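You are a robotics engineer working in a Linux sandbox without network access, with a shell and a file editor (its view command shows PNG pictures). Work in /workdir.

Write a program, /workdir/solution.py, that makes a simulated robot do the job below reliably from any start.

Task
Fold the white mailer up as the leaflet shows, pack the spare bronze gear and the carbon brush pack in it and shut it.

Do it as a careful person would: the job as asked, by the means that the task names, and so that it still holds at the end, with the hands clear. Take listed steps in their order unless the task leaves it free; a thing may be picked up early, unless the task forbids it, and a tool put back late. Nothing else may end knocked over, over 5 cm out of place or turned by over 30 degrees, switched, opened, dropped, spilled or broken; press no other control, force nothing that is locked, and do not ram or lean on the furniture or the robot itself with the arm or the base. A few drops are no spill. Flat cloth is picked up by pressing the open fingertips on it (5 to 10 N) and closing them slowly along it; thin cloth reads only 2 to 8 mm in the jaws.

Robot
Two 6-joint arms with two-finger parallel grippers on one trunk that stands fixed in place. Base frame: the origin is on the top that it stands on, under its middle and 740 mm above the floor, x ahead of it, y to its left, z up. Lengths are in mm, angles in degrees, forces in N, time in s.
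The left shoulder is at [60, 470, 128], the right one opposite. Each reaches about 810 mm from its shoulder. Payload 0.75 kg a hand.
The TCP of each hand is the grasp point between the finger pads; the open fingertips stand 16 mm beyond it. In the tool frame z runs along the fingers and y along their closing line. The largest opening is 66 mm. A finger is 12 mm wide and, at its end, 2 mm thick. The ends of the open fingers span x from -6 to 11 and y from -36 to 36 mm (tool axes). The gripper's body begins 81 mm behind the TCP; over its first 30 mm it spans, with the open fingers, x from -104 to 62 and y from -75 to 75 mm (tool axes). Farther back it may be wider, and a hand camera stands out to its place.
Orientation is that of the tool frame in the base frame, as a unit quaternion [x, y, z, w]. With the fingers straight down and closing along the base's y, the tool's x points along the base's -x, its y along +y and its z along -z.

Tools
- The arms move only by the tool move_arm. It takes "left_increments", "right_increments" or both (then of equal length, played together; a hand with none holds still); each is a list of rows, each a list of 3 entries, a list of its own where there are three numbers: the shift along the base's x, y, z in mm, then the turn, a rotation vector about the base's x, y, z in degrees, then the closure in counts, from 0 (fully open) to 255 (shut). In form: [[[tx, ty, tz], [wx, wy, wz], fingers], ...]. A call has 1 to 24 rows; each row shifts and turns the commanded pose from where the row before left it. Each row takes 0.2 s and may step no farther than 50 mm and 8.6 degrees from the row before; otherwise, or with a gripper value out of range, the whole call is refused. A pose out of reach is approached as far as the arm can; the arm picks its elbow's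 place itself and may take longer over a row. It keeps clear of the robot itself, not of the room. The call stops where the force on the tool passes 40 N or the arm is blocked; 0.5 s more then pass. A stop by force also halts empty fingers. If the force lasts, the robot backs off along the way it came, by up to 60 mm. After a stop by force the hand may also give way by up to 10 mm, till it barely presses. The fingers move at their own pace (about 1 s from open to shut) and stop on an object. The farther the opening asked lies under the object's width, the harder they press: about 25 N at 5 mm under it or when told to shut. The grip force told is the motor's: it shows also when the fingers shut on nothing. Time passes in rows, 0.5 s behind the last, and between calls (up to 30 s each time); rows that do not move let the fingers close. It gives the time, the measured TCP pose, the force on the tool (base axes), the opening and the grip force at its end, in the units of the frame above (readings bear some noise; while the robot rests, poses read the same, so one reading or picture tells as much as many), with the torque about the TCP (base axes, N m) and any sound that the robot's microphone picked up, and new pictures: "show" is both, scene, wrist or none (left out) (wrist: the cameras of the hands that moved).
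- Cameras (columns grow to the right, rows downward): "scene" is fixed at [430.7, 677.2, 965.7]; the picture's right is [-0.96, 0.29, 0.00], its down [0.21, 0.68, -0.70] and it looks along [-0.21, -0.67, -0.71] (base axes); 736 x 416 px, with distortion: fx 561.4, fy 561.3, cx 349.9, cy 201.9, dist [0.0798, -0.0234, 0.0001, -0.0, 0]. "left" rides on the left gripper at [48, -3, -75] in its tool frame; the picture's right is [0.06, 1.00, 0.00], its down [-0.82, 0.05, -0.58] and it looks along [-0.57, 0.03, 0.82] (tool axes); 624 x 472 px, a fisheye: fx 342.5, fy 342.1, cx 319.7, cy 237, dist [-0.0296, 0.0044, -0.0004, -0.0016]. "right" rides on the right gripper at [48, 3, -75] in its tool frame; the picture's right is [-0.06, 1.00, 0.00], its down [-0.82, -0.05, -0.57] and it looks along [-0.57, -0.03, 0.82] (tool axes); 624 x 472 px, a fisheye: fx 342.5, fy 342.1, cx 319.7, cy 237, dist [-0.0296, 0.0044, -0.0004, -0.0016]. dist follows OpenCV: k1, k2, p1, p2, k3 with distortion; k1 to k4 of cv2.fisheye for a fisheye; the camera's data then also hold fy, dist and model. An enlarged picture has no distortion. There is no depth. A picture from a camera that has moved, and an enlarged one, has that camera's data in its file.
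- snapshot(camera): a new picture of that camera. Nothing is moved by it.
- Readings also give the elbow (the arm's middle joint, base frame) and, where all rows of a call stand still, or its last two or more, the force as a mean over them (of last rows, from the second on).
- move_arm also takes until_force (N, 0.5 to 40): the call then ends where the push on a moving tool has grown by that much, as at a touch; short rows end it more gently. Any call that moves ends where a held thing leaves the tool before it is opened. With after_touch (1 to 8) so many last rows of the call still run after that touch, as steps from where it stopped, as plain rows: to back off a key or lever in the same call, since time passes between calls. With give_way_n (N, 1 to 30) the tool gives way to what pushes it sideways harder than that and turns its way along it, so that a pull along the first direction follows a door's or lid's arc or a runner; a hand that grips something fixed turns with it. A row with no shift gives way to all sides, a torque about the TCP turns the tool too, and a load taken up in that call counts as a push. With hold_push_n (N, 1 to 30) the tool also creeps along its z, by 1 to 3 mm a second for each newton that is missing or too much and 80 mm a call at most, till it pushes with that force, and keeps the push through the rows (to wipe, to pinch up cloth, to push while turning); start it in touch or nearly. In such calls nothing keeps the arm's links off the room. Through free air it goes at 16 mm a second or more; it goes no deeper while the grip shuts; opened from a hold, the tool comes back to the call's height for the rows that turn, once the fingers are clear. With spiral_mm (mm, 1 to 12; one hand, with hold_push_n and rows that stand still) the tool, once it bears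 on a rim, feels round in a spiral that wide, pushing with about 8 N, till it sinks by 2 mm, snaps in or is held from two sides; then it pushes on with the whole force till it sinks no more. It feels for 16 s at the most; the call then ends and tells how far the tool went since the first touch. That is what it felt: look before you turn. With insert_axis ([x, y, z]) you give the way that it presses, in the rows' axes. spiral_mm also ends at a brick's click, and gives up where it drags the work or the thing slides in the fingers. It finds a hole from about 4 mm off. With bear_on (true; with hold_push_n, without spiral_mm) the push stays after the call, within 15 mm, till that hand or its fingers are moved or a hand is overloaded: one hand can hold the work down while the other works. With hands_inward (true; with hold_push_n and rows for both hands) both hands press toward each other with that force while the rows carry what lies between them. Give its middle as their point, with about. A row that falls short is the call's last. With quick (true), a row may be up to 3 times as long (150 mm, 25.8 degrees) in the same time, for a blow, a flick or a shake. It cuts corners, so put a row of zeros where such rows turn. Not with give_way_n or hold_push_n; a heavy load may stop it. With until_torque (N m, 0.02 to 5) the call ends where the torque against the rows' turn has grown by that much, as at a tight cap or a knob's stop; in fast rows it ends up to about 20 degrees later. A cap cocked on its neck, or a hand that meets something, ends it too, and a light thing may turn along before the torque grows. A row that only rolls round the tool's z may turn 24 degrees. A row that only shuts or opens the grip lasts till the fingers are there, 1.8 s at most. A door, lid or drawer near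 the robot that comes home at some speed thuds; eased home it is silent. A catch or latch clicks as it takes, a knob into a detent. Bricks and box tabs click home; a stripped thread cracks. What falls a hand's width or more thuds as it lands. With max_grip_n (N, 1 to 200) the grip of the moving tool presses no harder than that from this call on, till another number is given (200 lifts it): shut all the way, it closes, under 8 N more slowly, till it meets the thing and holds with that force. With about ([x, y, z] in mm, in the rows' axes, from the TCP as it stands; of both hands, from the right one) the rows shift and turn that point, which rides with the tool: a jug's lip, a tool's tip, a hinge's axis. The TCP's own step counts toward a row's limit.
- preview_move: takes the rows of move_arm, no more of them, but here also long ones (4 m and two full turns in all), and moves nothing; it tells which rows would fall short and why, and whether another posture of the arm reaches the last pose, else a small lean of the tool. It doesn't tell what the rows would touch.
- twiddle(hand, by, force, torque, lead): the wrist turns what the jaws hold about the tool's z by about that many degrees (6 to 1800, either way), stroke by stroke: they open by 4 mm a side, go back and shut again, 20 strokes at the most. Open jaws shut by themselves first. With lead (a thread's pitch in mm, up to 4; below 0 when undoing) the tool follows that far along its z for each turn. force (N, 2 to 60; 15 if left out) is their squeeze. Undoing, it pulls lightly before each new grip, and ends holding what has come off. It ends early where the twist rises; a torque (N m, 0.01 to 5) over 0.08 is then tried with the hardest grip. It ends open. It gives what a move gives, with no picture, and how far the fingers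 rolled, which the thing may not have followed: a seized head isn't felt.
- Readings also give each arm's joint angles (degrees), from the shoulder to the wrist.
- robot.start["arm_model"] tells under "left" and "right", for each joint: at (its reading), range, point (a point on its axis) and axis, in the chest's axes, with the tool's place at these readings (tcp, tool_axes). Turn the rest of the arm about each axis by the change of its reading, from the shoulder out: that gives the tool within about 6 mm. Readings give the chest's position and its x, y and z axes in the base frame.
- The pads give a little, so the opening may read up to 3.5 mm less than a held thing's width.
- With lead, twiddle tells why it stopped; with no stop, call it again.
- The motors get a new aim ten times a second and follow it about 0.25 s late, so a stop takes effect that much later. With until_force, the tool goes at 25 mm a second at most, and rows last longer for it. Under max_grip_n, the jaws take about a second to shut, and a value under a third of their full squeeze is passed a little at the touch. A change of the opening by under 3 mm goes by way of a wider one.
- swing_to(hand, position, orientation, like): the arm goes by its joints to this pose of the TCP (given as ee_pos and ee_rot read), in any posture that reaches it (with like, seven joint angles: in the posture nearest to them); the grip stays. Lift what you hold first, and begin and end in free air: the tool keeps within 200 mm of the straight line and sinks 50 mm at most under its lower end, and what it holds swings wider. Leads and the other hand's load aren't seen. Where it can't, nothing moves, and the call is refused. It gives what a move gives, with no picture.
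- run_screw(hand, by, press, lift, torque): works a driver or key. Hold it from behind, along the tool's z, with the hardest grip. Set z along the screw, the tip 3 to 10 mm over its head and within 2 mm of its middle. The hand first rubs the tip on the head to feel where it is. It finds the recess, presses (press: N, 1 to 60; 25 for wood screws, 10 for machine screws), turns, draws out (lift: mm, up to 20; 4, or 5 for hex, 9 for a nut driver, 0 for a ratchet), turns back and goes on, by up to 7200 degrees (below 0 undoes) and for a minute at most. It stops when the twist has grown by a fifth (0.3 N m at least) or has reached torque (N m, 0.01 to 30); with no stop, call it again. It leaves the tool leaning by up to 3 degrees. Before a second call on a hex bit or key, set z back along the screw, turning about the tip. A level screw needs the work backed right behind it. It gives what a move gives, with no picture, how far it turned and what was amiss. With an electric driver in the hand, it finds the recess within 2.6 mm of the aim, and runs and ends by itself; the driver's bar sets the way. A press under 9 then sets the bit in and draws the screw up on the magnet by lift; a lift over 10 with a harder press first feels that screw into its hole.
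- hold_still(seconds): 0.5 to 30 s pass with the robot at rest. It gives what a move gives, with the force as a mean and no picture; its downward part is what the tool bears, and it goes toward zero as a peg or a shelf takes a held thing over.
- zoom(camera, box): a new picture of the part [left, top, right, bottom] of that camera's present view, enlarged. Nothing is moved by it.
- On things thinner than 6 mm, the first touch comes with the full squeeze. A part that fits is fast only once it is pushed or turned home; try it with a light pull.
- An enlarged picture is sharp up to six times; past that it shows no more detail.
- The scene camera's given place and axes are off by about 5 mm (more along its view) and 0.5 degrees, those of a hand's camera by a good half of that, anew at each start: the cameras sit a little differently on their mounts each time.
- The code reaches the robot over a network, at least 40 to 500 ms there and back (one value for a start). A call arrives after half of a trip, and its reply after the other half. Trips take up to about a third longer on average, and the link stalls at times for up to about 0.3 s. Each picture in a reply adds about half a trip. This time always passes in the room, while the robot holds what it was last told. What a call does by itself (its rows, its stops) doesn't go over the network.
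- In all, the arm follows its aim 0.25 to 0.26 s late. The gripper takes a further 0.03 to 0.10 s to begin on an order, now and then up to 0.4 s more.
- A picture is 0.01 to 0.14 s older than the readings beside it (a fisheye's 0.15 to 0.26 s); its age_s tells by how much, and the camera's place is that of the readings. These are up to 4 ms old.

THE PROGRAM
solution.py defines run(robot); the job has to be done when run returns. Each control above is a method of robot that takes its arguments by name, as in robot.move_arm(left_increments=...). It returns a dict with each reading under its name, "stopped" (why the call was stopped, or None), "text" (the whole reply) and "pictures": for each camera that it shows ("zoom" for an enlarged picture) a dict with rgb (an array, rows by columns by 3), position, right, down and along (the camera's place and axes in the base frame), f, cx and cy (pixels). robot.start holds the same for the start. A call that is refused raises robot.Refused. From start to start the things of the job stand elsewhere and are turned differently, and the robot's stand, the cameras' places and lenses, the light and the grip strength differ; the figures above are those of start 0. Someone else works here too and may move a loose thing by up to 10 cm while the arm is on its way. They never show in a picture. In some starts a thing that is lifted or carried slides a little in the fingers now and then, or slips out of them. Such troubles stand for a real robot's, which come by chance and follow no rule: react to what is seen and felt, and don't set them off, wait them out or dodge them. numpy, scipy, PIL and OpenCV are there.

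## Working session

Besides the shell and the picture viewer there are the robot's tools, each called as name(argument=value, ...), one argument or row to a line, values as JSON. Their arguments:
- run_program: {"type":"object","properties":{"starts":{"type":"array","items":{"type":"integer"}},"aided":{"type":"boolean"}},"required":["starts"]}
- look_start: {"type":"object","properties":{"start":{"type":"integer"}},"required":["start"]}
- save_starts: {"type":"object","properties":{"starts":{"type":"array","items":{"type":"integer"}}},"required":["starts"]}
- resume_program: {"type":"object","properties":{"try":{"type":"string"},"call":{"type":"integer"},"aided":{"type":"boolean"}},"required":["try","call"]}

Start 0 reads:
clock: 0.0
left_ee_pos: [288.0, -6.2, 203.6]
left_ee_rot: [0.003, 1.0, 0.008, -0.004]
left_force: [1.1, -1.7, 1.9]
left_moment: [0.02, -0.03, 0.03]
left_width: 65.9
left_gripper_force: 0.1
left_joint angles: [64.4, 42.7, 0.0, 28.7, 0.0, 109.6, 64.1]
left_elbow: [166.9, 247.1, 308.1]
right_ee_pos: [355.3, -468.5, 268.6]
right_ee_rot: [0.003, 1.0, -0.001, -0.006]
right_force: [0.6, -0.2, -0.6]
right_moment: [0.01, 0.01, 0.01]
right_width: 65.9
right_gripper_force: 0.1
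right_joint angles: [0.4, -11.2, 0.0, 94.7, -0.1, 97.3, 0.6]
right_elbow: [60.1, -470.0, 433.9]
chest position: [0.0, -0.1, 127.9]
chest axes: [[1.0, -0.0004, 0.0], [0.0004, 1.0, 0.0], [0.0, 0.0, 1.0]]
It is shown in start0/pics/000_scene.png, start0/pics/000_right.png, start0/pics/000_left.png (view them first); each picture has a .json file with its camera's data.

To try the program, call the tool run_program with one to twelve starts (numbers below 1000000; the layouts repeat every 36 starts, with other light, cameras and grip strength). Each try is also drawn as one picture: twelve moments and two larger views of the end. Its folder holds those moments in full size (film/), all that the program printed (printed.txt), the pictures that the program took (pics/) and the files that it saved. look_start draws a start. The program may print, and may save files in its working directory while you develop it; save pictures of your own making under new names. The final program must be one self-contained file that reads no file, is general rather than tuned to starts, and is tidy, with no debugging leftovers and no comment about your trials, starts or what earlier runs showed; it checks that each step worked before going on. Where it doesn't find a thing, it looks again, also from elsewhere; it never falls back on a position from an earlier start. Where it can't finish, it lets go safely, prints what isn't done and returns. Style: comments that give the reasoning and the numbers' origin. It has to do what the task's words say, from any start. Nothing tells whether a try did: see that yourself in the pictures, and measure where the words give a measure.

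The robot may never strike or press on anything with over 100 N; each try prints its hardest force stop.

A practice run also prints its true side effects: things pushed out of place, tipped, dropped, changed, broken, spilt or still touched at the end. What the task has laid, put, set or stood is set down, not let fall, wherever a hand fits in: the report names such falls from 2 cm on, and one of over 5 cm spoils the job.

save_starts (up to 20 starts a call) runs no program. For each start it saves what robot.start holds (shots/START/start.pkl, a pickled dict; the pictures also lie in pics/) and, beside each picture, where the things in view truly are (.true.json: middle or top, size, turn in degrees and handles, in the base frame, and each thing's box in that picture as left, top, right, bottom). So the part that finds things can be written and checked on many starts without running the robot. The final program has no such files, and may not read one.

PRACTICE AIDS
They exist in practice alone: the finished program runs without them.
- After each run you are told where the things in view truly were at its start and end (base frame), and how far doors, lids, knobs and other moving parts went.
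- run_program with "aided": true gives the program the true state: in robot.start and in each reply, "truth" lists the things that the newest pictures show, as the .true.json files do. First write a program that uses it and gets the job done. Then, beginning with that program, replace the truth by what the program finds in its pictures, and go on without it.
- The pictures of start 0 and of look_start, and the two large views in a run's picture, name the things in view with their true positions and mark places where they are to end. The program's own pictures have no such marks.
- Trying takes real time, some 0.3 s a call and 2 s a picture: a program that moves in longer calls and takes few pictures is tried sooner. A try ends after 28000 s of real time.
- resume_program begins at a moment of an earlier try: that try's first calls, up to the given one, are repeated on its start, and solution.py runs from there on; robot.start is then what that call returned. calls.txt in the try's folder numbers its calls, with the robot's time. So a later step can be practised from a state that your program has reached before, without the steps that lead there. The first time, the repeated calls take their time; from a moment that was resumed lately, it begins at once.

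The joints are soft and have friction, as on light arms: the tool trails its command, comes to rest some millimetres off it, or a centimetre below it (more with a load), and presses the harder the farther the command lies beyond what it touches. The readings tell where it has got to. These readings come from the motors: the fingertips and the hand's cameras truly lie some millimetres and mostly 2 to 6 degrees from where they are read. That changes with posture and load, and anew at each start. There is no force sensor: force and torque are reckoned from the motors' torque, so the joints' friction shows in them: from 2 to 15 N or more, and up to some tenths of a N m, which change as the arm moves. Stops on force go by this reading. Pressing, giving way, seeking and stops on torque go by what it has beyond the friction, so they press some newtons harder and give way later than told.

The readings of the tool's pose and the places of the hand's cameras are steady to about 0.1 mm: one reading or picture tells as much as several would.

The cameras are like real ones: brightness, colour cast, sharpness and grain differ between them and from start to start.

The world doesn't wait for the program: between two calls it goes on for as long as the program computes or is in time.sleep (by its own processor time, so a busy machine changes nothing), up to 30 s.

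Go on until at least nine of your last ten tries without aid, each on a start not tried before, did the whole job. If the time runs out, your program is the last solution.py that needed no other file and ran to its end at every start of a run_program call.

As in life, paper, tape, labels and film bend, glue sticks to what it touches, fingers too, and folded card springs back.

```bash
cd /workdir; ls -laR . | head -50; cat start0/pics/*.json; nproc; free -g; python3 -c "import numpy, scipy, cv2, PIL, sys; print(sys.version, numpy.__version__, scipy.__version__, cv2.__version__)"; pip list 2>/dev/null
```

```text
.:
total 16
drwxr-xr-x  4 agent agent 4096 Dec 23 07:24 .
drwxr-xr-x 22 root  root  4096 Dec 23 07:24 ..
drwxr-xr-x  2 agent agent 4096 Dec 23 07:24 pics
drwxr-xr-x  3 agent agent 4096 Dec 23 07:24 start0

./pics:
total 8
drwxr-xr-x 2 agent agent 4096 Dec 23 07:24 .
drwxr-xr-x 4 agent agent 4096 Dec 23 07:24 ..

./start0:
total 12
drwxr-xr-x 3 agent agent 4096 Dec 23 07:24 .
drwxr-xr-x 4 agent agent 4096 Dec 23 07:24 ..
drwxr-xr-x 2 agent agent 4096 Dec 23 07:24 pics

./start0/pics:
total 1208
drwxr-xr-x 2 agent agent   4096 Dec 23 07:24 .
drwxr-xr-x 3 agent agent   4096 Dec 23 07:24 ..
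-rw-r--r-- 1 agent agent    273 Jan  1  1970 000_left.json
-rw-r--r-- 1 agent agent 414341 Jan  1  1970 000_left.png
-rw-r--r-- 1 agent agent    275 Jan  1  1970 000_right.json
-rw-r--r-- 1 agent agent 356678 Jan  1  1970 000_right.png
-rw-r--r-- 1 agent agent    271 Jan  1  1970 000_scene.json
-rw-r--r-- 1 agent agent 435461 Jan  1  1970 000_scene.png
{"position": [239.8, -10.4, 279.6], "right": [-0.0547, 0.9984, 0.0158], "down": [0.8218, 0.0361, 0.5688], "along": [0.5673, 0.0441, -0.8224], "f": 342.5, "cx": 319.7, "cy": 237.0, "fy": 342.1, "dist": [-0.0296, 0.0044, -0.0004, -0.0016], "model": "fisheye", "age_s": 0.165}{"position": [308.4, -465.8, 345.1], "right": [0.0645, 0.9979, -0.003], "down": [0.8237, -0.0515, 0.5648], "along": [0.5635, -0.0389, -0.8253], "f": 342.5, "cx": 319.7, "cy": 237.0, "fy": 342.1, "dist": [-0.0296, 0.0044, -0.0004, -0.0016], "model": "fisheye", "age_s": 0.197}{"position": [430.7, 677.2, 965.7], "right": [-0.9562, 0.2926, 0.0], "down": [0.2079, 0.6796, -0.7035], "along": [-0.2058, -0.6728, -0.7107], "f": 561.4, "cx": 349.9, "cy": 201.9, "fy": 561.3, "dist": [0.0798, -0.0234, 0.0001, -0.0, 0], "model": "radial", "age_s": 0.116}2
               total        used        free      shared  buff/cache   available
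Mem:               3           0           3           0           0           3
Swap:              0           0           0
3.13.15 (main, Aug  5 2026, 12:25:43) [GCC 15.3.0] 2.3.5 1.16.1 4.12.0
```

View /workdir/start0/pics/000_scene.png

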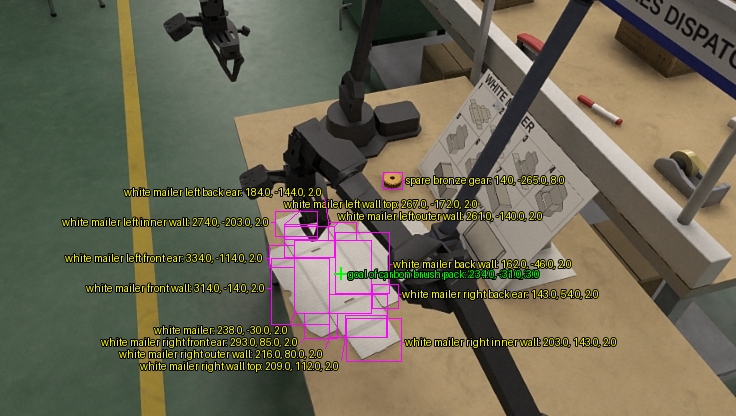

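View /workdir/start0/pics/000_left.png

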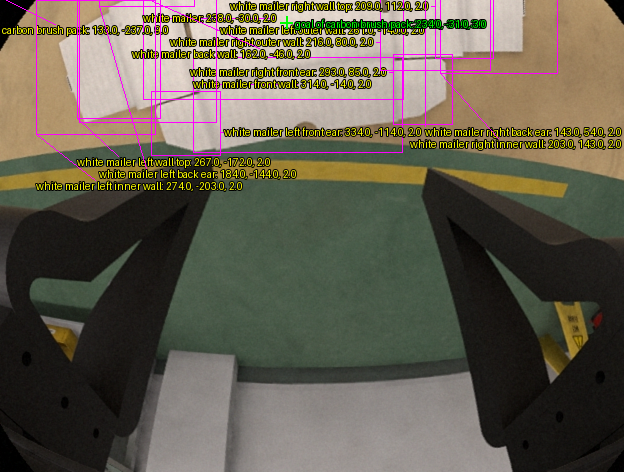

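View /workdir/start0/pics/000_right.png

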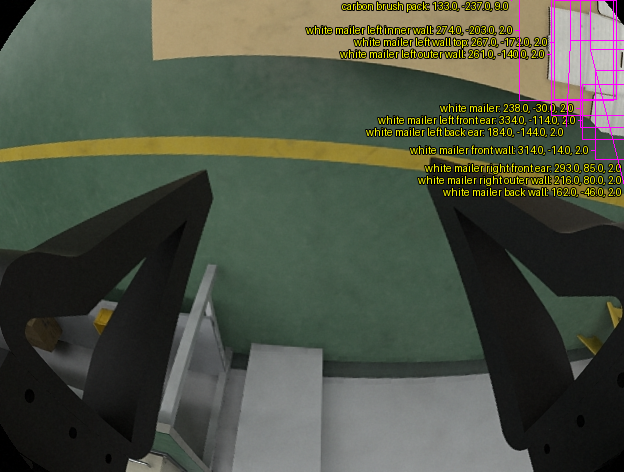

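save_starts(
  starts=[0,1,2,3,4,5,6,7,8,9,10,11,12,13,14,15,16,17,18,19],
)

```text
shots/0: start.pkl, pics/000_scene.true.json, pics/000_right.true.json, pics/000_left.true.json
shots/1: start.pkl, pics/000_scene.true.json, pics/000_right.true.json, pics/000_left.true.json
shots/2: start.pkl, pics/000_scene.true.json, pics/000_right.true.json, pics/000_left.true.json
shots/3: start.pkl, pics/000_scene.true.json, pics/000_right.true.json, pics/000_left.true.json
shots/4: start.pkl, pics/000_scene.true.json, pics/000_right.true.json, pics/000_left.true.json
shots/5: start.pkl, pics/000_scene.true.json, pics/000_right.true.json, pics/000_left.true.json
shots/6: start.pkl, pics/000_scene.true.json, pics/000_right.true.json, pics/000_left.true.json
shots/7: start.pkl, pics/000_scene.true.json, pics/000_right.true.json, pics/000_left.true.json
shots/8: start.pkl, pics/000_scene.true.json, pics/000_right.true.json, pics/000_left.true.json
shots/9: start.pkl, pics/000_scene.true.json, pics/000_right.true.json, pics/000_left.true.json
shots/10: start.pkl, pics/000_scene.true.json, pics/000_right.true.json, pics/000_left.true.json
shots/11: start.pkl, pics/000_scene.true.json, pics/000_right.true.json, pics/000_left.true.json
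shots/12: start.pkl, pics/000_scene.true.json, pics/000_right.true.json, pics/000_left.true.json
shots/13: start.pkl, pics/000_scene.true.json, pics/000_right.true.json, pics/000_left.true.json
shots/14: start.pkl, pics/000_scene.true.json, pics/000_right.true.json, pics/000_left.true.json
shots/15: start.pkl, pics/000_scene.true.json, pics/000_right.true.json, pics/000_left.true.json
shots/16: start.pkl, pics/000_scene.true.json, pics/000_right.true.json, pics/000_left.true.json
shots/17: start.pkl, pics/000_scene.true.json, pics/000_right.true.json, pics/000_left.true.json
shots/18: start.pkl, pics/000_scene.true.json, pics/000_right.true.json, pics/000_left.true.json
shots/19: start.pkl, pics/000_scene.true.json, pics/000_right.true.json, pics/000_left.true.json
```

save_starts(
  starts=[20,21,22,23,24,25,26,27,28,29,30,31,32,33,34,35],
)

```text
shots/20: start.pkl, pics/000_scene.true.json, pics/000_right.true.json, pics/000_left.true.json
shots/21: start.pkl, pics/000_scene.true.json, pics/000_right.true.json, pics/000_left.true.json
shots/22: start.pkl, pics/000_scene.true.json, pics/000_right.true.json, pics/000_left.true.json
shots/23: start.pkl, pics/000_scene.true.json, pics/000_right.true.json, pics/000_left.true.json
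shots/24: start.pkl, pics/000_scene.true.json, pics/000_right.true.json, pics/000_left.true.json
shots/25: start.pkl, pics/000_scene.true.json, pics/000_right.true.json, pics/000_left.true.json
shots/26: start.pkl, pics/000_scene.true.json, pics/000_right.true.json, pics/000_left.true.json
shots/27: start.pkl, pics/000_scene.true.json, pics/000_right.true.json, pics/000_left.true.json
shots/28: start.pkl, pics/000_scene.true.json, pics/000_right.true.json, pics/000_left.true.json
shots/29: start.pkl, pics/000_scene.true.json, pics/000_right.true.json, pics/000_left.true.json
shots/30: start.pkl, pics/000_scene.true.json, pics/000_right.true.json, pics/000_left.true.json
shots/31: start.pkl, pics/000_scene.true.json, pics/000_right.true.json, pics/000_left.true.json
shots/32: start.pkl, pics/000_scene.true.json, pics/000_right.true.json, pics/000_left.true.json
shots/33: start.pkl, pics/000_scene.true.json, pics/000_right.true.json, pics/000_left.true.json
shots/34: start.pkl, pics/000_scene.true.json, pics/000_right.true.json, pics/000_left.true.json
shots/35: start.pkl, pics/000_scene.true.json, pics/000_right.true.json, pics/000_left.true.json
```

```bash
cd /workdir; ls shots/0 shots/0/pics; cat shots/0/pics/000_scene.true.json; python3 -c "
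import pickle
d=pickle.load(open('shots/0/start.pkl','rb'))
for k,v in d.items():
    if k=='pictures':
        for c,p in v.items(): print(c,{a:(b.shape if hasattr(b,'shape') else b) for a,b in p.items()})
    else: print(k,':',v)
"
```

```text
shots/0:
pics
start.pkl

shots/0/pics:
000_left.json
000_left.png
000_left.true.json
000_right.json
000_right.png
000_right.true.json
000_scene.json
000_scene.png
000_scene.true.json
{"time_s": 0.0, "things": [{"name": "white mailer", "centre": [238.0, -30.0, 2.0], "size": [166.0, 98.0, 3.0], "yaw": 102.0, "tilt": 0, "foot_top_z": [0.0, 3.0], "box": [294, 240, 371, 313]}, {"name": "spare bronze gear", "centre": [14.0, -265.0, 8.0], "size": [48.0, 48.0, 16.0], "yaw": -96.0, "tilt": 0, "foot_top_z": [0.0, 16.0], "box": [383, 172, 402, 189]}, {"name": "white mailer inside", "top": [234.0, -31.0, 3.0], "size": [122.0, 71.0], "yaw": 102.0}, {"name": "carbon brush pack", "centre": [133.0, -237.0, 9.0], "size": [52.0, 36.0, 17.0], "yaw": 85.0, "tilt": 0, "foot_top_z": [0.0, 17.0]}, {"name": "white mailer front wall", "centre": [314.0, -14.0, 2.0], "moves": "turns", "axis": [0.2, -0.98, 0.0], "pivot": [286.0, -20.0, 2.0], "now": 0.0, "shut_open": [90.0, 0.0], "box": [271, 258, 329, 324]}, {"name": "white mailer right front ear", "centre": [293.0, 85.0, 2.0], "handles": [[286.0, 99.0, 2.0]], "moves": "turns", "axis": [0.98, 0.2, 0.0], "pivot": [300.0, 64.0, 2.0], "now": -0.0, "shut_open": [90.0, 0.0], "box": [304, 313, 337, 338]}, {"name": "white mailer left front ear", "centre": [334.0, -114.0, 2.0], "handles": [[333.0, -130.0, 2.0]], "moves": "turns", "axis": [-0.98, -0.2, 0.0], "pivot": [332.0, -92.0, 2.0], "now": -0.0, "shut_open": [90.0, 0.0], "box": [269, 245, 294, 267]}, {"name": "white mailer right outer wall", "centre": [216.0,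 80.0, 2.0], "moves": "turns", "axis": [0.98, 0.2, 0.0], "pivot": [222.0, 52.0, 2.0], "now": -0.0, "shut_open": [90.0, 0.0], "box": [329, 294, 387, 337]}, {"name": "white mailer back wall", "centre": [162.0, -46.0, 2.0], "moves": "turns", "axis": [-0.2, 0.98, 0.0], "pivot": [190.0, -40.0, 2.0], "now": -0.0, "shut_open": [90.0, 0.0], "box": [335, 232, 389, 293]}, {"name": "white mailer left outer wall", "centre": [261.0, -140.0, 2.0], "moves": "turns", "axis": [-0.98, -0.2, 0.0], "pivot": [255.0, -112.0, 2.0], "now": -0.0, "shut_open": [90.0, 0.0], "box": [284, 226, 334, 257]}, {"name": "white mailer right wall top", "centre": [209.0, 112.0, 2.0], "moves": "turns", "axis": [0.98, 0.2, 0.0], "pivot": [210.0, 108.0, 2.0], "now": -0.0, "shut_open": [90.0, 0.0], "box": [345, 315, 386, 337]}, {"name": "white mailer right back ear", "centre": [143.0, 54.0, 2.0], "handles": [[144.0, 70.0, 2.0]], "moves": "turns", "axis": [0.98, 0.2, 0.0], "pivot": [145.0, 33.0, 2.0], "now": 0.0, "shut_open": [90.0, 0.0], "box": [372, 284, 398, 308]}, {"name": "white mailer left wall top", "centre": [267.0, -172.0, 2.0], "moves": "turns", "axis": [-0.98, -0.2, 0.0], "pivot": [267.0, -168.0, 2.0], "now": -0.0, "shut_open": [90.0, 0.0], "box": [284, 224, 317, 239]}, {"name": "white mailer left back ear", "centre": [184.0, -144.0, 2.0], "handles": [[191.0, -159.0, 2.0]], "moves": "turns", "axis": [-0.98, -0.2, 0.0], "pivot": [177.0, -124.0, 2.0], "now": 0.0, "shut_open": [90.0, 0.0], "box": [328, 222, 356, 240]}, {"name": "white mailer right inner wall", "centre": [203.0, 143.0, 2.0], "handles": [[199.0, 163.0, 2.0]], "moves": "turns", "axis": [0.98, 0.2, 0.0], "pivot": [209.0, 115.0, 2.0], "now": -0.0, "shut_open": [90.0, 0.0], "box": [346, 318, 401, 361]}, {"name": "white mailer left inner wall",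 "centre": [274.0, -203.0, 2.0], "handles": [[278.0, -223.0, 2.0]], "moves": "turns", "axis": [-0.98, -0.2, 0.0], "pivot": [268.0, -175.0, 2.0], "now": -0.0, "shut_open": [90.0, 0.0], "box": [275, 211, 317, 236]}]}stopped : None
text : clock: 0.0
left_ee_pos: [288.0, -6.2, 203.6]
left_ee_rot: [0.003, 1.0, 0.008, -0.004]
left_force: [1.1, -1.7, 1.9]
left_moment: [0.02, -0.03, 0.03]
left_width: 65.9
left_gripper_force: 0.1
left_joint angles: [64.4, 42.7, 0.0, 28.7, 0.0, 109.6, 64.1]
left_elbow: [166.9, 247.1, 308.1]
right_ee_pos: [355.3, -468.5, 268.6]
right_ee_rot: [0.003, 1.0, -0.001, -0.006]
right_force: [0.6, -0.2, -0.6]
right_moment: [0.01, 0.01, 0.01]
right_width: 65.9
right_gripper_force: 0.1
right_joint angles: [0.4, -11.2, 0.0, 94.7, -0.1, 97.3, 0.6]
right_elbow: [60.1, -470.0, 433.9]
chest position: [0.0, -0.1, 127.9]
chest axes: [[1.0, -0.0004, 0.0], [0.0004, 1.0, 0.0], [0.0, 0.0, 1.0]]
clock : 0.0
left_ee_pos : [288.0, -6.2, 203.6]
left_ee_rot : [0.003, 1.0, 0.008, -0.004]
left_force : [1.1, -1.7, 1.9]
left_moment : [0.02, -0.03, 0.03]
left_width : 65.9
left_gripper_force : 0.1
left_joint angles : [64.4, 42.7, 0.0, 28.7, 0.0, 109.6, 64.1]
left_elbow : [166.9, 247.1, 308.1]
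right_ee_pos : [355.3, -468.5, 268.6]
right_ee_rot : [0.003, 1.0, -0.001, -0.006]
right_force : [0.6, -0.2, -0.6]
right_moment : [0.01, 0.01, 0.01]
right_width : 65.9
right_gripper_force : 0.1
right_joint angles : [0.4, -11.2, 0.0, 94.7, -0.1, 97.3, 0.6]
right_elbow : [60.1, -470.0, 433.9]
chest position : [0.0, -0.1, 127.9]
chest axes : [[1.0, -0.0004, 0.0], [0.0004, 1.0, 0.0], [0.0, 0.0, 1.0]]
scene {'position': (3,), 'right': (3,), 'down': (3,), 'along': (3,), 'f': 561.4, 'cx': 349.9, 'cy': 201.9, 'fy': 561.3, 'dist': (5,), 'model': 'radial', 'age_s': 0.116, 'rgb': (416, 736, 3)}
right {'position': (3,), 'right': (3,), 'down': (3,), 'along': (3,), 'f': 342.5, 'cx': 319.7, 'cy': 237.0, 'fy': 342.1, 'dist': (4,), 'model': 'fisheye', 'age_s': 0.197, 'rgb': (472, 624, 3)}
left {'position': (3,), 'right': (3,), 'down': (3,), 'along': (3,), 'f': 342.5, 'cx': 319.7, 'cy': 237.0, 'fy': 342.1, 'dist': (4,), 'model': 'fisheye', 'age_s': 0.165, 'rgb': (472, 624, 3)}
arm_model : {'left': {'at': [64.39, 42.71, 0.0, 28.72, 0.05, 109.64, 64.06], 'range': [[-175.0, 175.0], [-104.0, 70.0], [0.0, 0.0], [2.0, 178.0], [-175.0, 175.0], [-105.0, 126.0], [-175.0, 175.0]], 'point': [[60.0, 470.0, -48.0], [60.0, 470.0, 0.0], [60.0, 470.0, 0.0], [166.9, 247.0, 180.1], [248.8, 76.1, 243.7], [289.8, -9.4, 275.6], [288.9, -7.7, 170.8]], 'axis': [[0.0, 0.0, -1.0], [0.9018, 0.4322, 0.0], [0.0, 0.0, 0.0], [0.9018, 0.4322, 0.0], [-0.4097, 0.8549, -0.3183], [0.9019, 0.432, -0.0008], [0.0089, -0.0166, 0.9998]], 'slides': [False, False, False, False, False, False, False], 'tcp': [288.1, -6.1, 75.8], 'tool_axes': [[-1.0, 0.0053, 0.0081], [0.0054, 0.9998, 0.0165], [-0.0081, 0.0166, -0.9998]]}, 'right': {'at': [0.37, -11.22, 0.0, 94.65, -0.05, 97.33, 0.6], 'range': [[-175.0, 175.0], [-104.0, 70.0], [0.0, 0.0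], [2.0, 178.0], [-175.0, 175.0], [-105.0, 126.0], [-175.0, 175.0]], 'point': [[60.0, -470.0, -48.0], [60.0, -470.0, 0.0], [60.0, -470.0, 0.0], [60.0, -470.0, 305.9], [258.7, -468.7, 328.8], [358.1, -468.1, 340.2], [356.7, -468.2, 235.4]], 'axis': [[0.0, 0.0, 1.0], [-0.0064, 1.0, 0.0], [0.0, 0.0, 0.0], [-0.0064, 1.0, 0.0], [0.9934, 0.0064, 0.1143], [-0.0063, 1.0, -0.0009], [-0.0133, -0.001, -0.9999]], 'slides': [False, False, False, False, False, False, False], 'tcp': [355.5, -468.3, 140.5], 'tool_axes': [[-0.9999, 0.005, 0.0125], [0.005, 1.0, -0.0011], [-0.0125, -0.001, -0.9999]]}}
```

```bash
cd /workdir; cat > sheet.py <<'E'
import pickle,cv2,numpy as np,sys,json
for k in range(3):
    ims=[]
    for s in range(12*k,12*k+12):
        d=pickle.load(open(f'shots/{s}/start.pkl','rb'))
        im=d['pictures']['scene']['rgb'][:,:,::-1].copy()
        im=cv2.resize(im,(640,362))
        cv2.putText(im,str(s),(5,25),0,0.9,(0,255,255),2)
        ims.append(im)
    cv2.imwrite(f'/tmp/sheet{k}.png',np.vstack([np.hstack(ims[i*3:i*3+3]) for i in range(4)]))
for s in range(36):
    d=pickle.load(open(f'shots/{s}/start.pkl','rb'))
    th={}
    for c in ['scene','left','right']:
        for t in json.load(open(f'shots/{s}/pics/000_{c}.true.json'))['things']: th.setdefault(t['name'],t)
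    o=[]
    for n,t in th.items():
        if 'moves' in t or 'inside' in n: continue
        o.append(f"{n[:12]} {t.get('centre')} {t.get('size')} y{t.get('yaw')}")
    print(s,' | '.join(o))
    print('    ',d['left_ee_pos'],d['right_ee_pos'],d['chest position'],d['chest axes'][0],np.round(d['pictures']['scene']['position']),d['pictures']['scene']['f'],d['pictures']['scene']['rgb'].shape, d['arm_model']['left']['point'][1])
E
python3 sheet.py
```

```text
0 white mailer [238.0, -30.0, 2.0] [166.0, 98.0, 3.0] y102.0 | spare bronze [14.0, -265.0, 8.0] [48.0, 48.0, 16.0] y-96.0 | carbon brush [133.0, -237.0, 9.0] [52.0, 36.0, 17.0] y85.0
     [288.0, -6.2, 203.6] [355.3, -468.5, 268.6] [0.0, -0.1, 127.9] [1.0, -0.0004, 0.0] [431. 677. 966.] 561.4 (416, 736, 3) [60.0, 470.0, 0.0]
1 white mailer [179.0, 40.0, 2.0] [166.0, 98.0, 3.0] y121.0 | spare bronze [158.0, -294.0, 8.0] [48.0, 48.0, 16.0] y-13.0 | carbon brush [75.0, -135.0, 12.0] [52.0, 36.0, 17.0] y38.0
     [350.3, 39.5, 203.6] [415.2, -381.6, 229.1] [0.1, 0.1, 128.1] [1.0, -0.0004, 0.0] [230. 464. 764.] 468.0 (416, 736, 3) [60.0, 470.0, 0.0]
2 white mailer [201.0, 163.0, 2.0] [166.0, 98.0, 3.0] y60.0 | spare bronze [39.0, -128.0, 8.0] [48.0, 48.0, 16.0] y49.0 | carbon brush [169.0, -112.0, 9.0] [52.0, 36.0, 17.0] y91.0
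     [363.7, 267.4, 235.5] [352.9, -23.4, 203.2] [0.0, -0.1, 127.9] [1.0, -0.0004, 0.0] [  841. -1078.   950.] 561.4 (416, 736, 3) [60.0, 470.0, 0.0]
3 white mailer [193.0, 19.0, 2.0] [166.0, 98.0, 3.0] y54.0 | spare bronze [327.0, -222.0, 8.0] [48.0, 48.0, 16.0] y83.0 | carbon brush [214.0, -303.0, 9.0] [52.0, 36.0, 17.0] y-50.0
     [352.1, 21.7, 203.3] [315.7, -274.6, 326.4] [0.0, -0.2, 128.2] [1.0, -0.0004, 0.0] [ 984. -855.  787.] 561.4 (416, 736, 3) [60.0, 470.0, 0.0]
4 white mailer [271.0, 137.0, 2.0] [166.0, 98.0, 3.0] y95.0 | spare bronze [151.0, -163.0, 8.0] [48.0, 48.0, 16.0] y-1.0 | carbon brush [109.0, -278.0, 9.0] [52.0, 36.0, 17.0] y-34.0
     [329.8, 123.4, 205.3] [332.7, -116.9, 205.4] [-0.1, 0.1, 128.1] [1.0, -0.0004, 0.0] [ 481. 1034.  850.] 561.4 (416, 736, 3) [60.0, 470.0, 0.0]
5 white mailer [221.0, 126.0, 2.0] [166.0, 98.0, 3.0] y103.0 | spare bronze [156.0, -218.0, 8.0] [48.0, 48.0, 16.0] y-158.0 | carbon brush [37.0, -128.0, 9.0] [52.0, 36.0, 17.0] y-50.0
     [328.8, 126.8, 231.5] [267.0, -109.0, 265.3] [-0.1, 0.0, 127.7] [1.0, -0.0004, 0.0] [309. 710. 722.] 538.7 (416, 736, 3) [60.0, 470.0, 0.0]
6 white mailer [184.0, 131.0, 2.0] [166.0, 98.0, 3.0] y114.0 | spare bronze [139.0, -175.0, 8.0] [48.0, 48.0, 16.0] y-70.0 | carbon brush [9.0, -127.0, 9.0] [52.0, 36.0, 17.0] y-4.0
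     [344.5, 236.4, 261.7] [345.1, -71.7, 204.5] [0.1, 0.1, 128.0] [1.0, -0.0004, 0.0] [ 866. -708.  771.] 561.4 (416, 736, 3) [60.0, 470.0, 0.0]
7 white mailer [178.0, 26.0, 2.0] [166.0, 98.0, 3.0] y103.0 | spare bronze [100.0, -226.0, 8.0] [48.0, 48.0, 16.0] y54.0 | carbon brush [-4.0, -201.0, 9.0] [52.0, 36.0, 17.0] y-104.0
     [396.6, 469.9, 272.1] [310.3, -392.0, 276.8] [0.0, -0.1, 127.8] [1.0, 0.0, 0.0] [ 622. -442.  855.] 561.4 (416, 736, 3) [60.0, 470.0, 0.0]
8 white mailer [148.0, -18.0, 2.0] [166.0, 98.0, 3.0] y98.0 | spare bronze [59.0, -282.0, 8.0] [48.0, 48.0, 16.0] y-42.0 | carbon brush [236.0, -333.0, 9.0] [52.0, 36.0, 17.0] y26.0
     [395.7, 470.7, 229.2] [330.1, -415.4, 235.1] [-0.1, 0.0, 128.1] [1.0, 0.0, 0.0] [272. 696. 837.] 561.4 (416, 736, 3) [60.0, 470.0, 0.0]
9 white mailer [265.0, 104.0, 2.0] [166.0, 98.0, 3.0] y69.0 | spare bronze [68.0, -198.0, 8.0] [48.0, 48.0, 16.0] y114.0 | carbon brush [339.0, -214.0, 9.0] [52.0, 36.0, 17.0] y145.0
     [334.7, 109.5, 204.7] [372.5, -187.0, 205.5] [-0.1, 0.1, 128.1] [1.0, -0.0004, 0.0] [ 455. -429. 1298.] 561.4 (416, 736, 3) [60.0, 470.0, 0.0]
10 white mailer [224.0, 83.0, 2.0] [166.0, 98.0, 3.0] y127.0 | spare bronze [228.0, -277.0, 8.0] [48.0, 48.0, 16.0] y-133.0 | carbon brush [33.0, -241.0, 9.0] [52.0, 36.0, 17.0] y81.0
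     [288.2, 11.3, 203.8] [286.7, -206.0, 282.6] [0.0, 0.0, 127.9] [1.0, -0.0004, 0.0] [639. 413. 720.] 441.2 (416, 736, 3) [60.0, 470.0, 0.0]
11 white mailer [214.0, 117.0, 2.0] [166.0, 98.0, 3.0] y123.0 | spare bronze [170.0, -243.0, 8.0] [48.0, 48.0, 16.0] y-128.0
     [340.6, 87.5, 204.6] [372.0, -188.2, 205.3] [0.0, -0.1, 128.0] [1.0, -0.0004, 0.0] [ 817.  814. 1318.] 561.4 (416, 736, 3) [60.0, 470.0, 0.0]
12 white mailer [189.0, 21.0, 2.0] [166.0, 98.0, 3.0] y116.0 | spare bronze [177.0, -223.0, 8.0] [48.0, 48.0, 16.0] y-77.0 | carbon brush [80.0, -225.0, 9.0] [52.0, 36.0, 17.0] y59.0
     [287.5, 5.5, 203.7] [296.5, -343.1, 264.8] [0.2, -0.0, 128.0] [1.0, -0.0004, 0.0] [ 423.  591. 1109.] 561.4 (416, 736, 3) [60.0, 470.0, 0.0]
13 white mailer [237.0, 1.0, 2.0] [166.0, 98.0, 3.0] y68.0 | spare bronze [192.0, -319.0, 8.0] [48.0, 48.0, 16.0] y16.0 | carbon brush [15.0, -268.0, 9.0] [52.0, 36.0, 17.0] y66.0
     [396.7, 469.3, 275.1] [381.1, -449.5, 280.6] [0.1, 0.0, 128.0] [1.0, -0.0004, 0.0] [501. 569. 893.] 561.4 (416, 736, 3) [60.0, 470.0, 0.0]
14 white mailer [162.0, 7.0, 2.0] [166.0, 98.0, 3.0] y62.0 | spare bronze [83.0, -320.0, 8.0] [48.0, 48.0, 16.0] y-109.0 | carbon brush [230.0, -427.0, 9.0] [52.0, 36.0, 17.0] y-132.0
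     [288.1, -4.0, 203.9] [399.9, -435.8, 247.9] [0.2, -0.1, 128.0] [1.0, -0.0004, 0.0] [ 268. -331. 1066.] 352.7 (416, 736, 3) [60.0, 470.0, 0.0]
15 white mailer [223.0, 96.0, 2.0] [166.0, 98.0, 3.0] y64.0 | spare bronze [172.0, -201.0, 8.0] [48.0, 48.0, 16.0] y98.0 | carbon brush [18.0, -252.0, 9.0] [52.0, 36.0, 17.0] y0.0
     [340.3, 90.8, 204.1] [347.4, -229.6, 254.0] [-0.0, -0.0, 128.1] [1.0, -0.0004, 0.0] [ 637. 1098. 1281.] 561.4 (416, 736, 3) [60.0, 470.0, 0.0]
16 white mailer [189.0, 172.0, 2.0] [166.0, 98.0, 3.0] y128.0 | spare bronze [22.0, -104.0, 8.0] [48.0, 48.0, 16.0] y-8.0 | carbon brush [236.0, -234.0, 9.0] [52.0, 36.0, 17.0] y-130.0
     [391.0, 302.1, 242.7] [338.1, -99.7, 236.2] [0.1, 0.0, 128.0] [1.0, -0.0004, 0.0] [ 503. -459.  784.] 497.4 (416, 736, 3) [60.0, 470.0, 0.0]
17 white mailer [246.0, -22.0, 2.0] [166.0, 98.0, 3.0] y78.0 | spare bronze [45.0, -252.0, 8.0] [48.0, 48.0, 16.0] y66.0 | carbon brush [152.0, -339.0, 9.0] [52.0, 36.0, 17.0] y-165.0
     [396.5, 470.6, 267.0] [332.7, -357.7, 272.2] [-0.1, -0.1, 127.8] [1.0, -0.0004, 0.0] [ 654.  799. 1095.] 561.4 (416, 736, 3) [60.0, 470.0, 0.0]
18 white mailer [177.0, 11.0, 2.0] [166.0, 98.0, 3.0] y75.0 | spare bronze [119.0, -224.0, 8.0] [48.0, 48.0, 16.0] y170.0 | carbon brush [20.0, -177.0, 9.0] [52.0, 36.0, 17.0] y-100.0
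     [288.2, -9.9, 203.9] [306.5, -411.8, 272.2] [-0.0, -0.0, 128.2] [1.0, 0.0, 0.0] [1093. 1502. 1244.] 561.4 (416, 736, 3) [60.0, 470.0, 0.0]
19 white mailer [158.0, 55.0, 2.0] [166.0, 98.0, 3.0] y59.0 | spare bronze [46.0, -159.0, 8.0] [48.0, 48.0, 16.0] y-162.0 | carbon brush [144.0, -238.0, 9.0] [52.0, 36.0, 17.0] y-65.0
     [352.0, 25.4, 207.1] [280.2, -310.7, 331.5] [0.2, 0.1, 128.1] [1.0, 0.0, 0.0] [ 856. 1022. 1193.] 561.4 (416, 736, 3) [60.0, 470.0, 0.0]
20 white mailer [188.0, 96.0, 2.0] [166.0, 98.0, 3.0] y69.0 | spare bronze [117.0, -208.0, 8.0] [48.0, 48.0, 16.0] y-133.0 | carbon brush [-2.0, -127.0, 9.0] [52.0, 36.0, 17.0] y-162.0
     [335.6, 107.3, 235.5] [328.1, -129.6, 205.4] [-0.1, -0.1, 128.0] [1.0, -0.0004, 0.0] [ 541. -839.  917.] 561.4 (416, 736, 3) [60.0, 470.0, 0.0]
21 white mailer [189.0, -2.0, 2.0] [166.0, 98.0, 3.0] y111.0 | spare bronze [-1.0, -263.0, 8.0] [48.0, 48.0, 16.0] y57.0 | carbon brush [235.0, -359.0, 9.0] [52.0, 36.0, 17.0] y130.0
     [287.9, -15.5, 203.2] [331.2, -496.6, 286.5] [-0.0, -0.1, 127.9] [1.0, -0.0004, 0.0] [ 568. 1084. 1297.] 561.4 (416, 736, 3) [60.0, 470.0, 0.0]
22 white mailer [184.0, 50.0, 2.0] [166.0, 98.0, 3.0] y76.0 | spare bronze [62.0, -134.0, 8.0] [48.0, 48.0, 16.0] y116.0 | carbon brush [197.0, -210.0, 9.0] [52.0, 36.0, 17.0] y5.0
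     [342.8, 79.5, 204.2] [293.0, -197.1, 295.7] [-0.1, -0.1, 128.0] [1.0, -0.0004, 0.0] [ 453. -783. 1018.] 561.4 (416, 736, 3) [60.0, 470.0, 0.0]
23 white mailer [215.0, 63.0, 2.0] [166.0, 98.0, 3.0] y94.0 | spare bronze [72.0, -209.0, 8.0] [48.0, 48.0, 16.0] y57.0 | carbon brush [184.0, -243.0, 9.0] [52.0, 36.0, 17.0] y174.0
     [351.5, 33.8, 204.2] [354.5, -344.9, 295.6] [-0.1, 0.0, 128.0] [1.0, -0.0004, 0.0] [ 594. -512.  804.] 554.0 (416, 736, 3) [60.0, 470.0, 0.0]
24 white mailer [292.0, -15.0, 2.0] [166.0, 98.0, 3.0] y83.0 | spare bronze [156.0, -242.0, 8.0] [48.0, 48.0, 16.0] y40.0 | carbon brush [166.0, -330.0, 9.0] [52.0, 36.0, 17.0] y93.0
     [395.7, 469.4, 203.4] [337.8, -344.9, 305.0] [-0.0, 0.1, 128.1] [1.0, -0.0004, 0.0] [554. 591. 818.] 561.4 (416, 736, 3) [60.0, 470.0, 0.0]
25 white mailer [213.0, 17.0, 2.0] [166.0, 98.0, 3.0] y119.0 | spare bronze [250.0, -226.0, 8.0] [48.0, 48.0, 16.0] y-122.0 | carbon brush [0.0, -201.0, 9.0] [52.0, 36.0, 17.0] y-167.0
     [395.3, 471.2, 203.5] [299.0, -292.5, 330.6] [0.0, 0.0, 127.9] [1.0, 0.0, 0.0] [557. 489. 877.] 561.4 (416, 736, 3) [60.0, 470.0, 0.0]
26 white mailer [191.0, 117.0, 2.0] [166.0, 98.0, 3.0] y55.0 | spare bronze [15.0, -146.0, 8.0] [48.0, 48.0, 16.0] y-125.0 | carbon brush [217.0, -126.0, 9.0] [52.0, 36.0, 17.0] y-134.0
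     [299.4, 188.4, 302.0] [329.4, -126.2, 205.4] [0.1, 0.1, 127.9] [1.0, -0.0004, 0.0] [ 784. 1171. 1091.] 561.4 (416, 736, 3) [60.0, 470.0, 0.0]
27 white mailer [173.0, 36.0, 2.0] [166.0, 98.0, 3.0] y79.0 | spare bronze [207.0, -269.0, 8.0] [48.0, 48.0, 16.0] y-6.0 | carbon brush [27.0, -141.0, 9.0] [52.0, 36.0, 17.0] y-93.0
     [288.0, 3.0, 204.2] [388.6, -343.3, 259.5] [0.1, 0.2, 128.0] [1.0, -0.0004, 0.0] [ 435. -715.  679.] 561.4 (416, 736, 3) [60.0, 470.0, 0.0]
28 white mailer [-4.0, -154.0, 2.0] [166.0, 98.0, 3.0] y-99.0 | spare bronze [55.0, 216.0, 8.0] [48.0, 48.0, 16.0] y-100.0 | carbon brush [235.0, 170.0, 9.0] [52.0, 36.0, 17.0] y131.0 | leaflet [392.0, -110.0, 133.0] [420.0, 193.0, 265.0] y-91.0
     [351.4, 19.4, 206.1] [271.6, -226.8, 307.3] [-0.0, 0.1, 127.9] [1.0, 0.0, 0.0] [-340.  494.  693.] 513.5 (416, 736, 3) [60.0, 470.0, 0.0]
29 white mailer [198.0, 109.0, 2.0] [166.0, 98.0, 3.0] y124.0 | spare bronze [242.0, -245.0, 8.0] [48.0, 48.0, 16.0] y131.0 | carbon brush [46.0, -224.0, 9.0] [52.0, 36.0, 17.0] y176.0
     [346.6, 63.2, 203.8] [292.3, -197.3, 281.3] [0.2, 0.0, 127.8] [1.0, -0.0004, 0.0] [ 565. -666.  616.] 555.8 (416, 736, 3) [60.0, 470.0, 0.0]
30 white mailer [249.0, 65.0, 2.0] [166.0, 98.0, 3.0] y73.0 | spare bronze [271.0, -242.0, 8.0] [48.0, 48.0, 16.0] y-104.0
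     [351.8, 29.1, 204.0] [396.9, -344.7, 232.0] [-0.2, 0.1, 128.0] [1.0, -0.0004, 0.0] [290. 728. 603.] 561.4 (416, 736, 3) [60.0, 470.0, 0.0]
31 white mailer [177.0, 54.0, 2.0] [166.0, 98.0, 3.0] y61.0 | carbon brush [280.0, -250.0, 9.0] [52.0, 36.0, 17.0] y-118.0
     [352.6, 20.5, 206.8] [340.1, -347.4, 280.8] [0.1, 0.1, 128.1] [1.0, -0.0004, 0.0] [ 366. -536.  859.] 520.6 (416, 736, 3) [60.0, 470.0, 0.0]
32 white mailer [247.0, 25.0, 2.0] [166.0, 98.0, 3.0] y93.0 | spare bronze [277.0, -340.0, 8.0] [48.0, 48.0, 16.0] y-72.0 | carbon brush [60.0, -215.0, 9.0] [52.0, 36.0, 17.0] y138.0
     [287.8, -7.1, 203.9] [282.0, -309.1, 329.1] [-0.1, 0.1, 128.0] [1.0, 0.0, 0.0] [ 982. -915. 1378.] 561.4 (416, 736, 3) [60.0, 470.0, 0.0]
33 white mailer [195.0, 60.0, 2.0] [166.0, 98.0, 3.0] y93.0 | spare bronze [37.0, -129.0, 8.0] [48.0, 48.0, 16.0] y-55.0 | carbon brush [96.0, -293.0, 9.0] [52.0, 36.0, 17.0] y-30.0
     [350.5, 41.4, 203.9] [330.6, -254.8, 246.4] [-0.1, 0.1, 128.0] [1.0, -0.0004, 0.0] [ 656.  535. 1099.] 561.4 (416, 736, 3) [60.0, 470.0, 0.0]
34 white mailer [280.0, 72.0, 2.0] [166.0, 98.0, 3.0] y121.0 | spare bronze [133.0, -177.0, 8.0] [48.0, 48.0, 16.0] y-122.0 | carbon brush [249.0, -224.0, 9.0] [52.0, 36.0, 17.0] y-2.0
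     [346.4, 63.4, 203.9] [337.6, -245.5, 256.7] [0.0, 0.0, 127.9] [1.0, -0.0004, 0.0] [854. 598. 955.] 561.4 (416, 736, 3) [60.0, 470.0, 0.0]
35 white mailer [144.0, 60.0, 2.0] [166.0, 98.0, 3.0] y122.0 | spare bronze [57.0, -269.0, 8.0] [48.0, 48.0, 16.0] y-99.0 | carbon brush [139.0, -362.0, 9.0] [52.0, 36.0, 17.0] y-165.0
     [396.0, 470.9, 237.0] [380.4, -413.3, 242.7] [0.1, -0.1, 128.0] [1.0, -0.0004, 0.0] [580. 668. 742.] 444.6 (416, 736, 3) [60.0, 470.0, 0.0]
```

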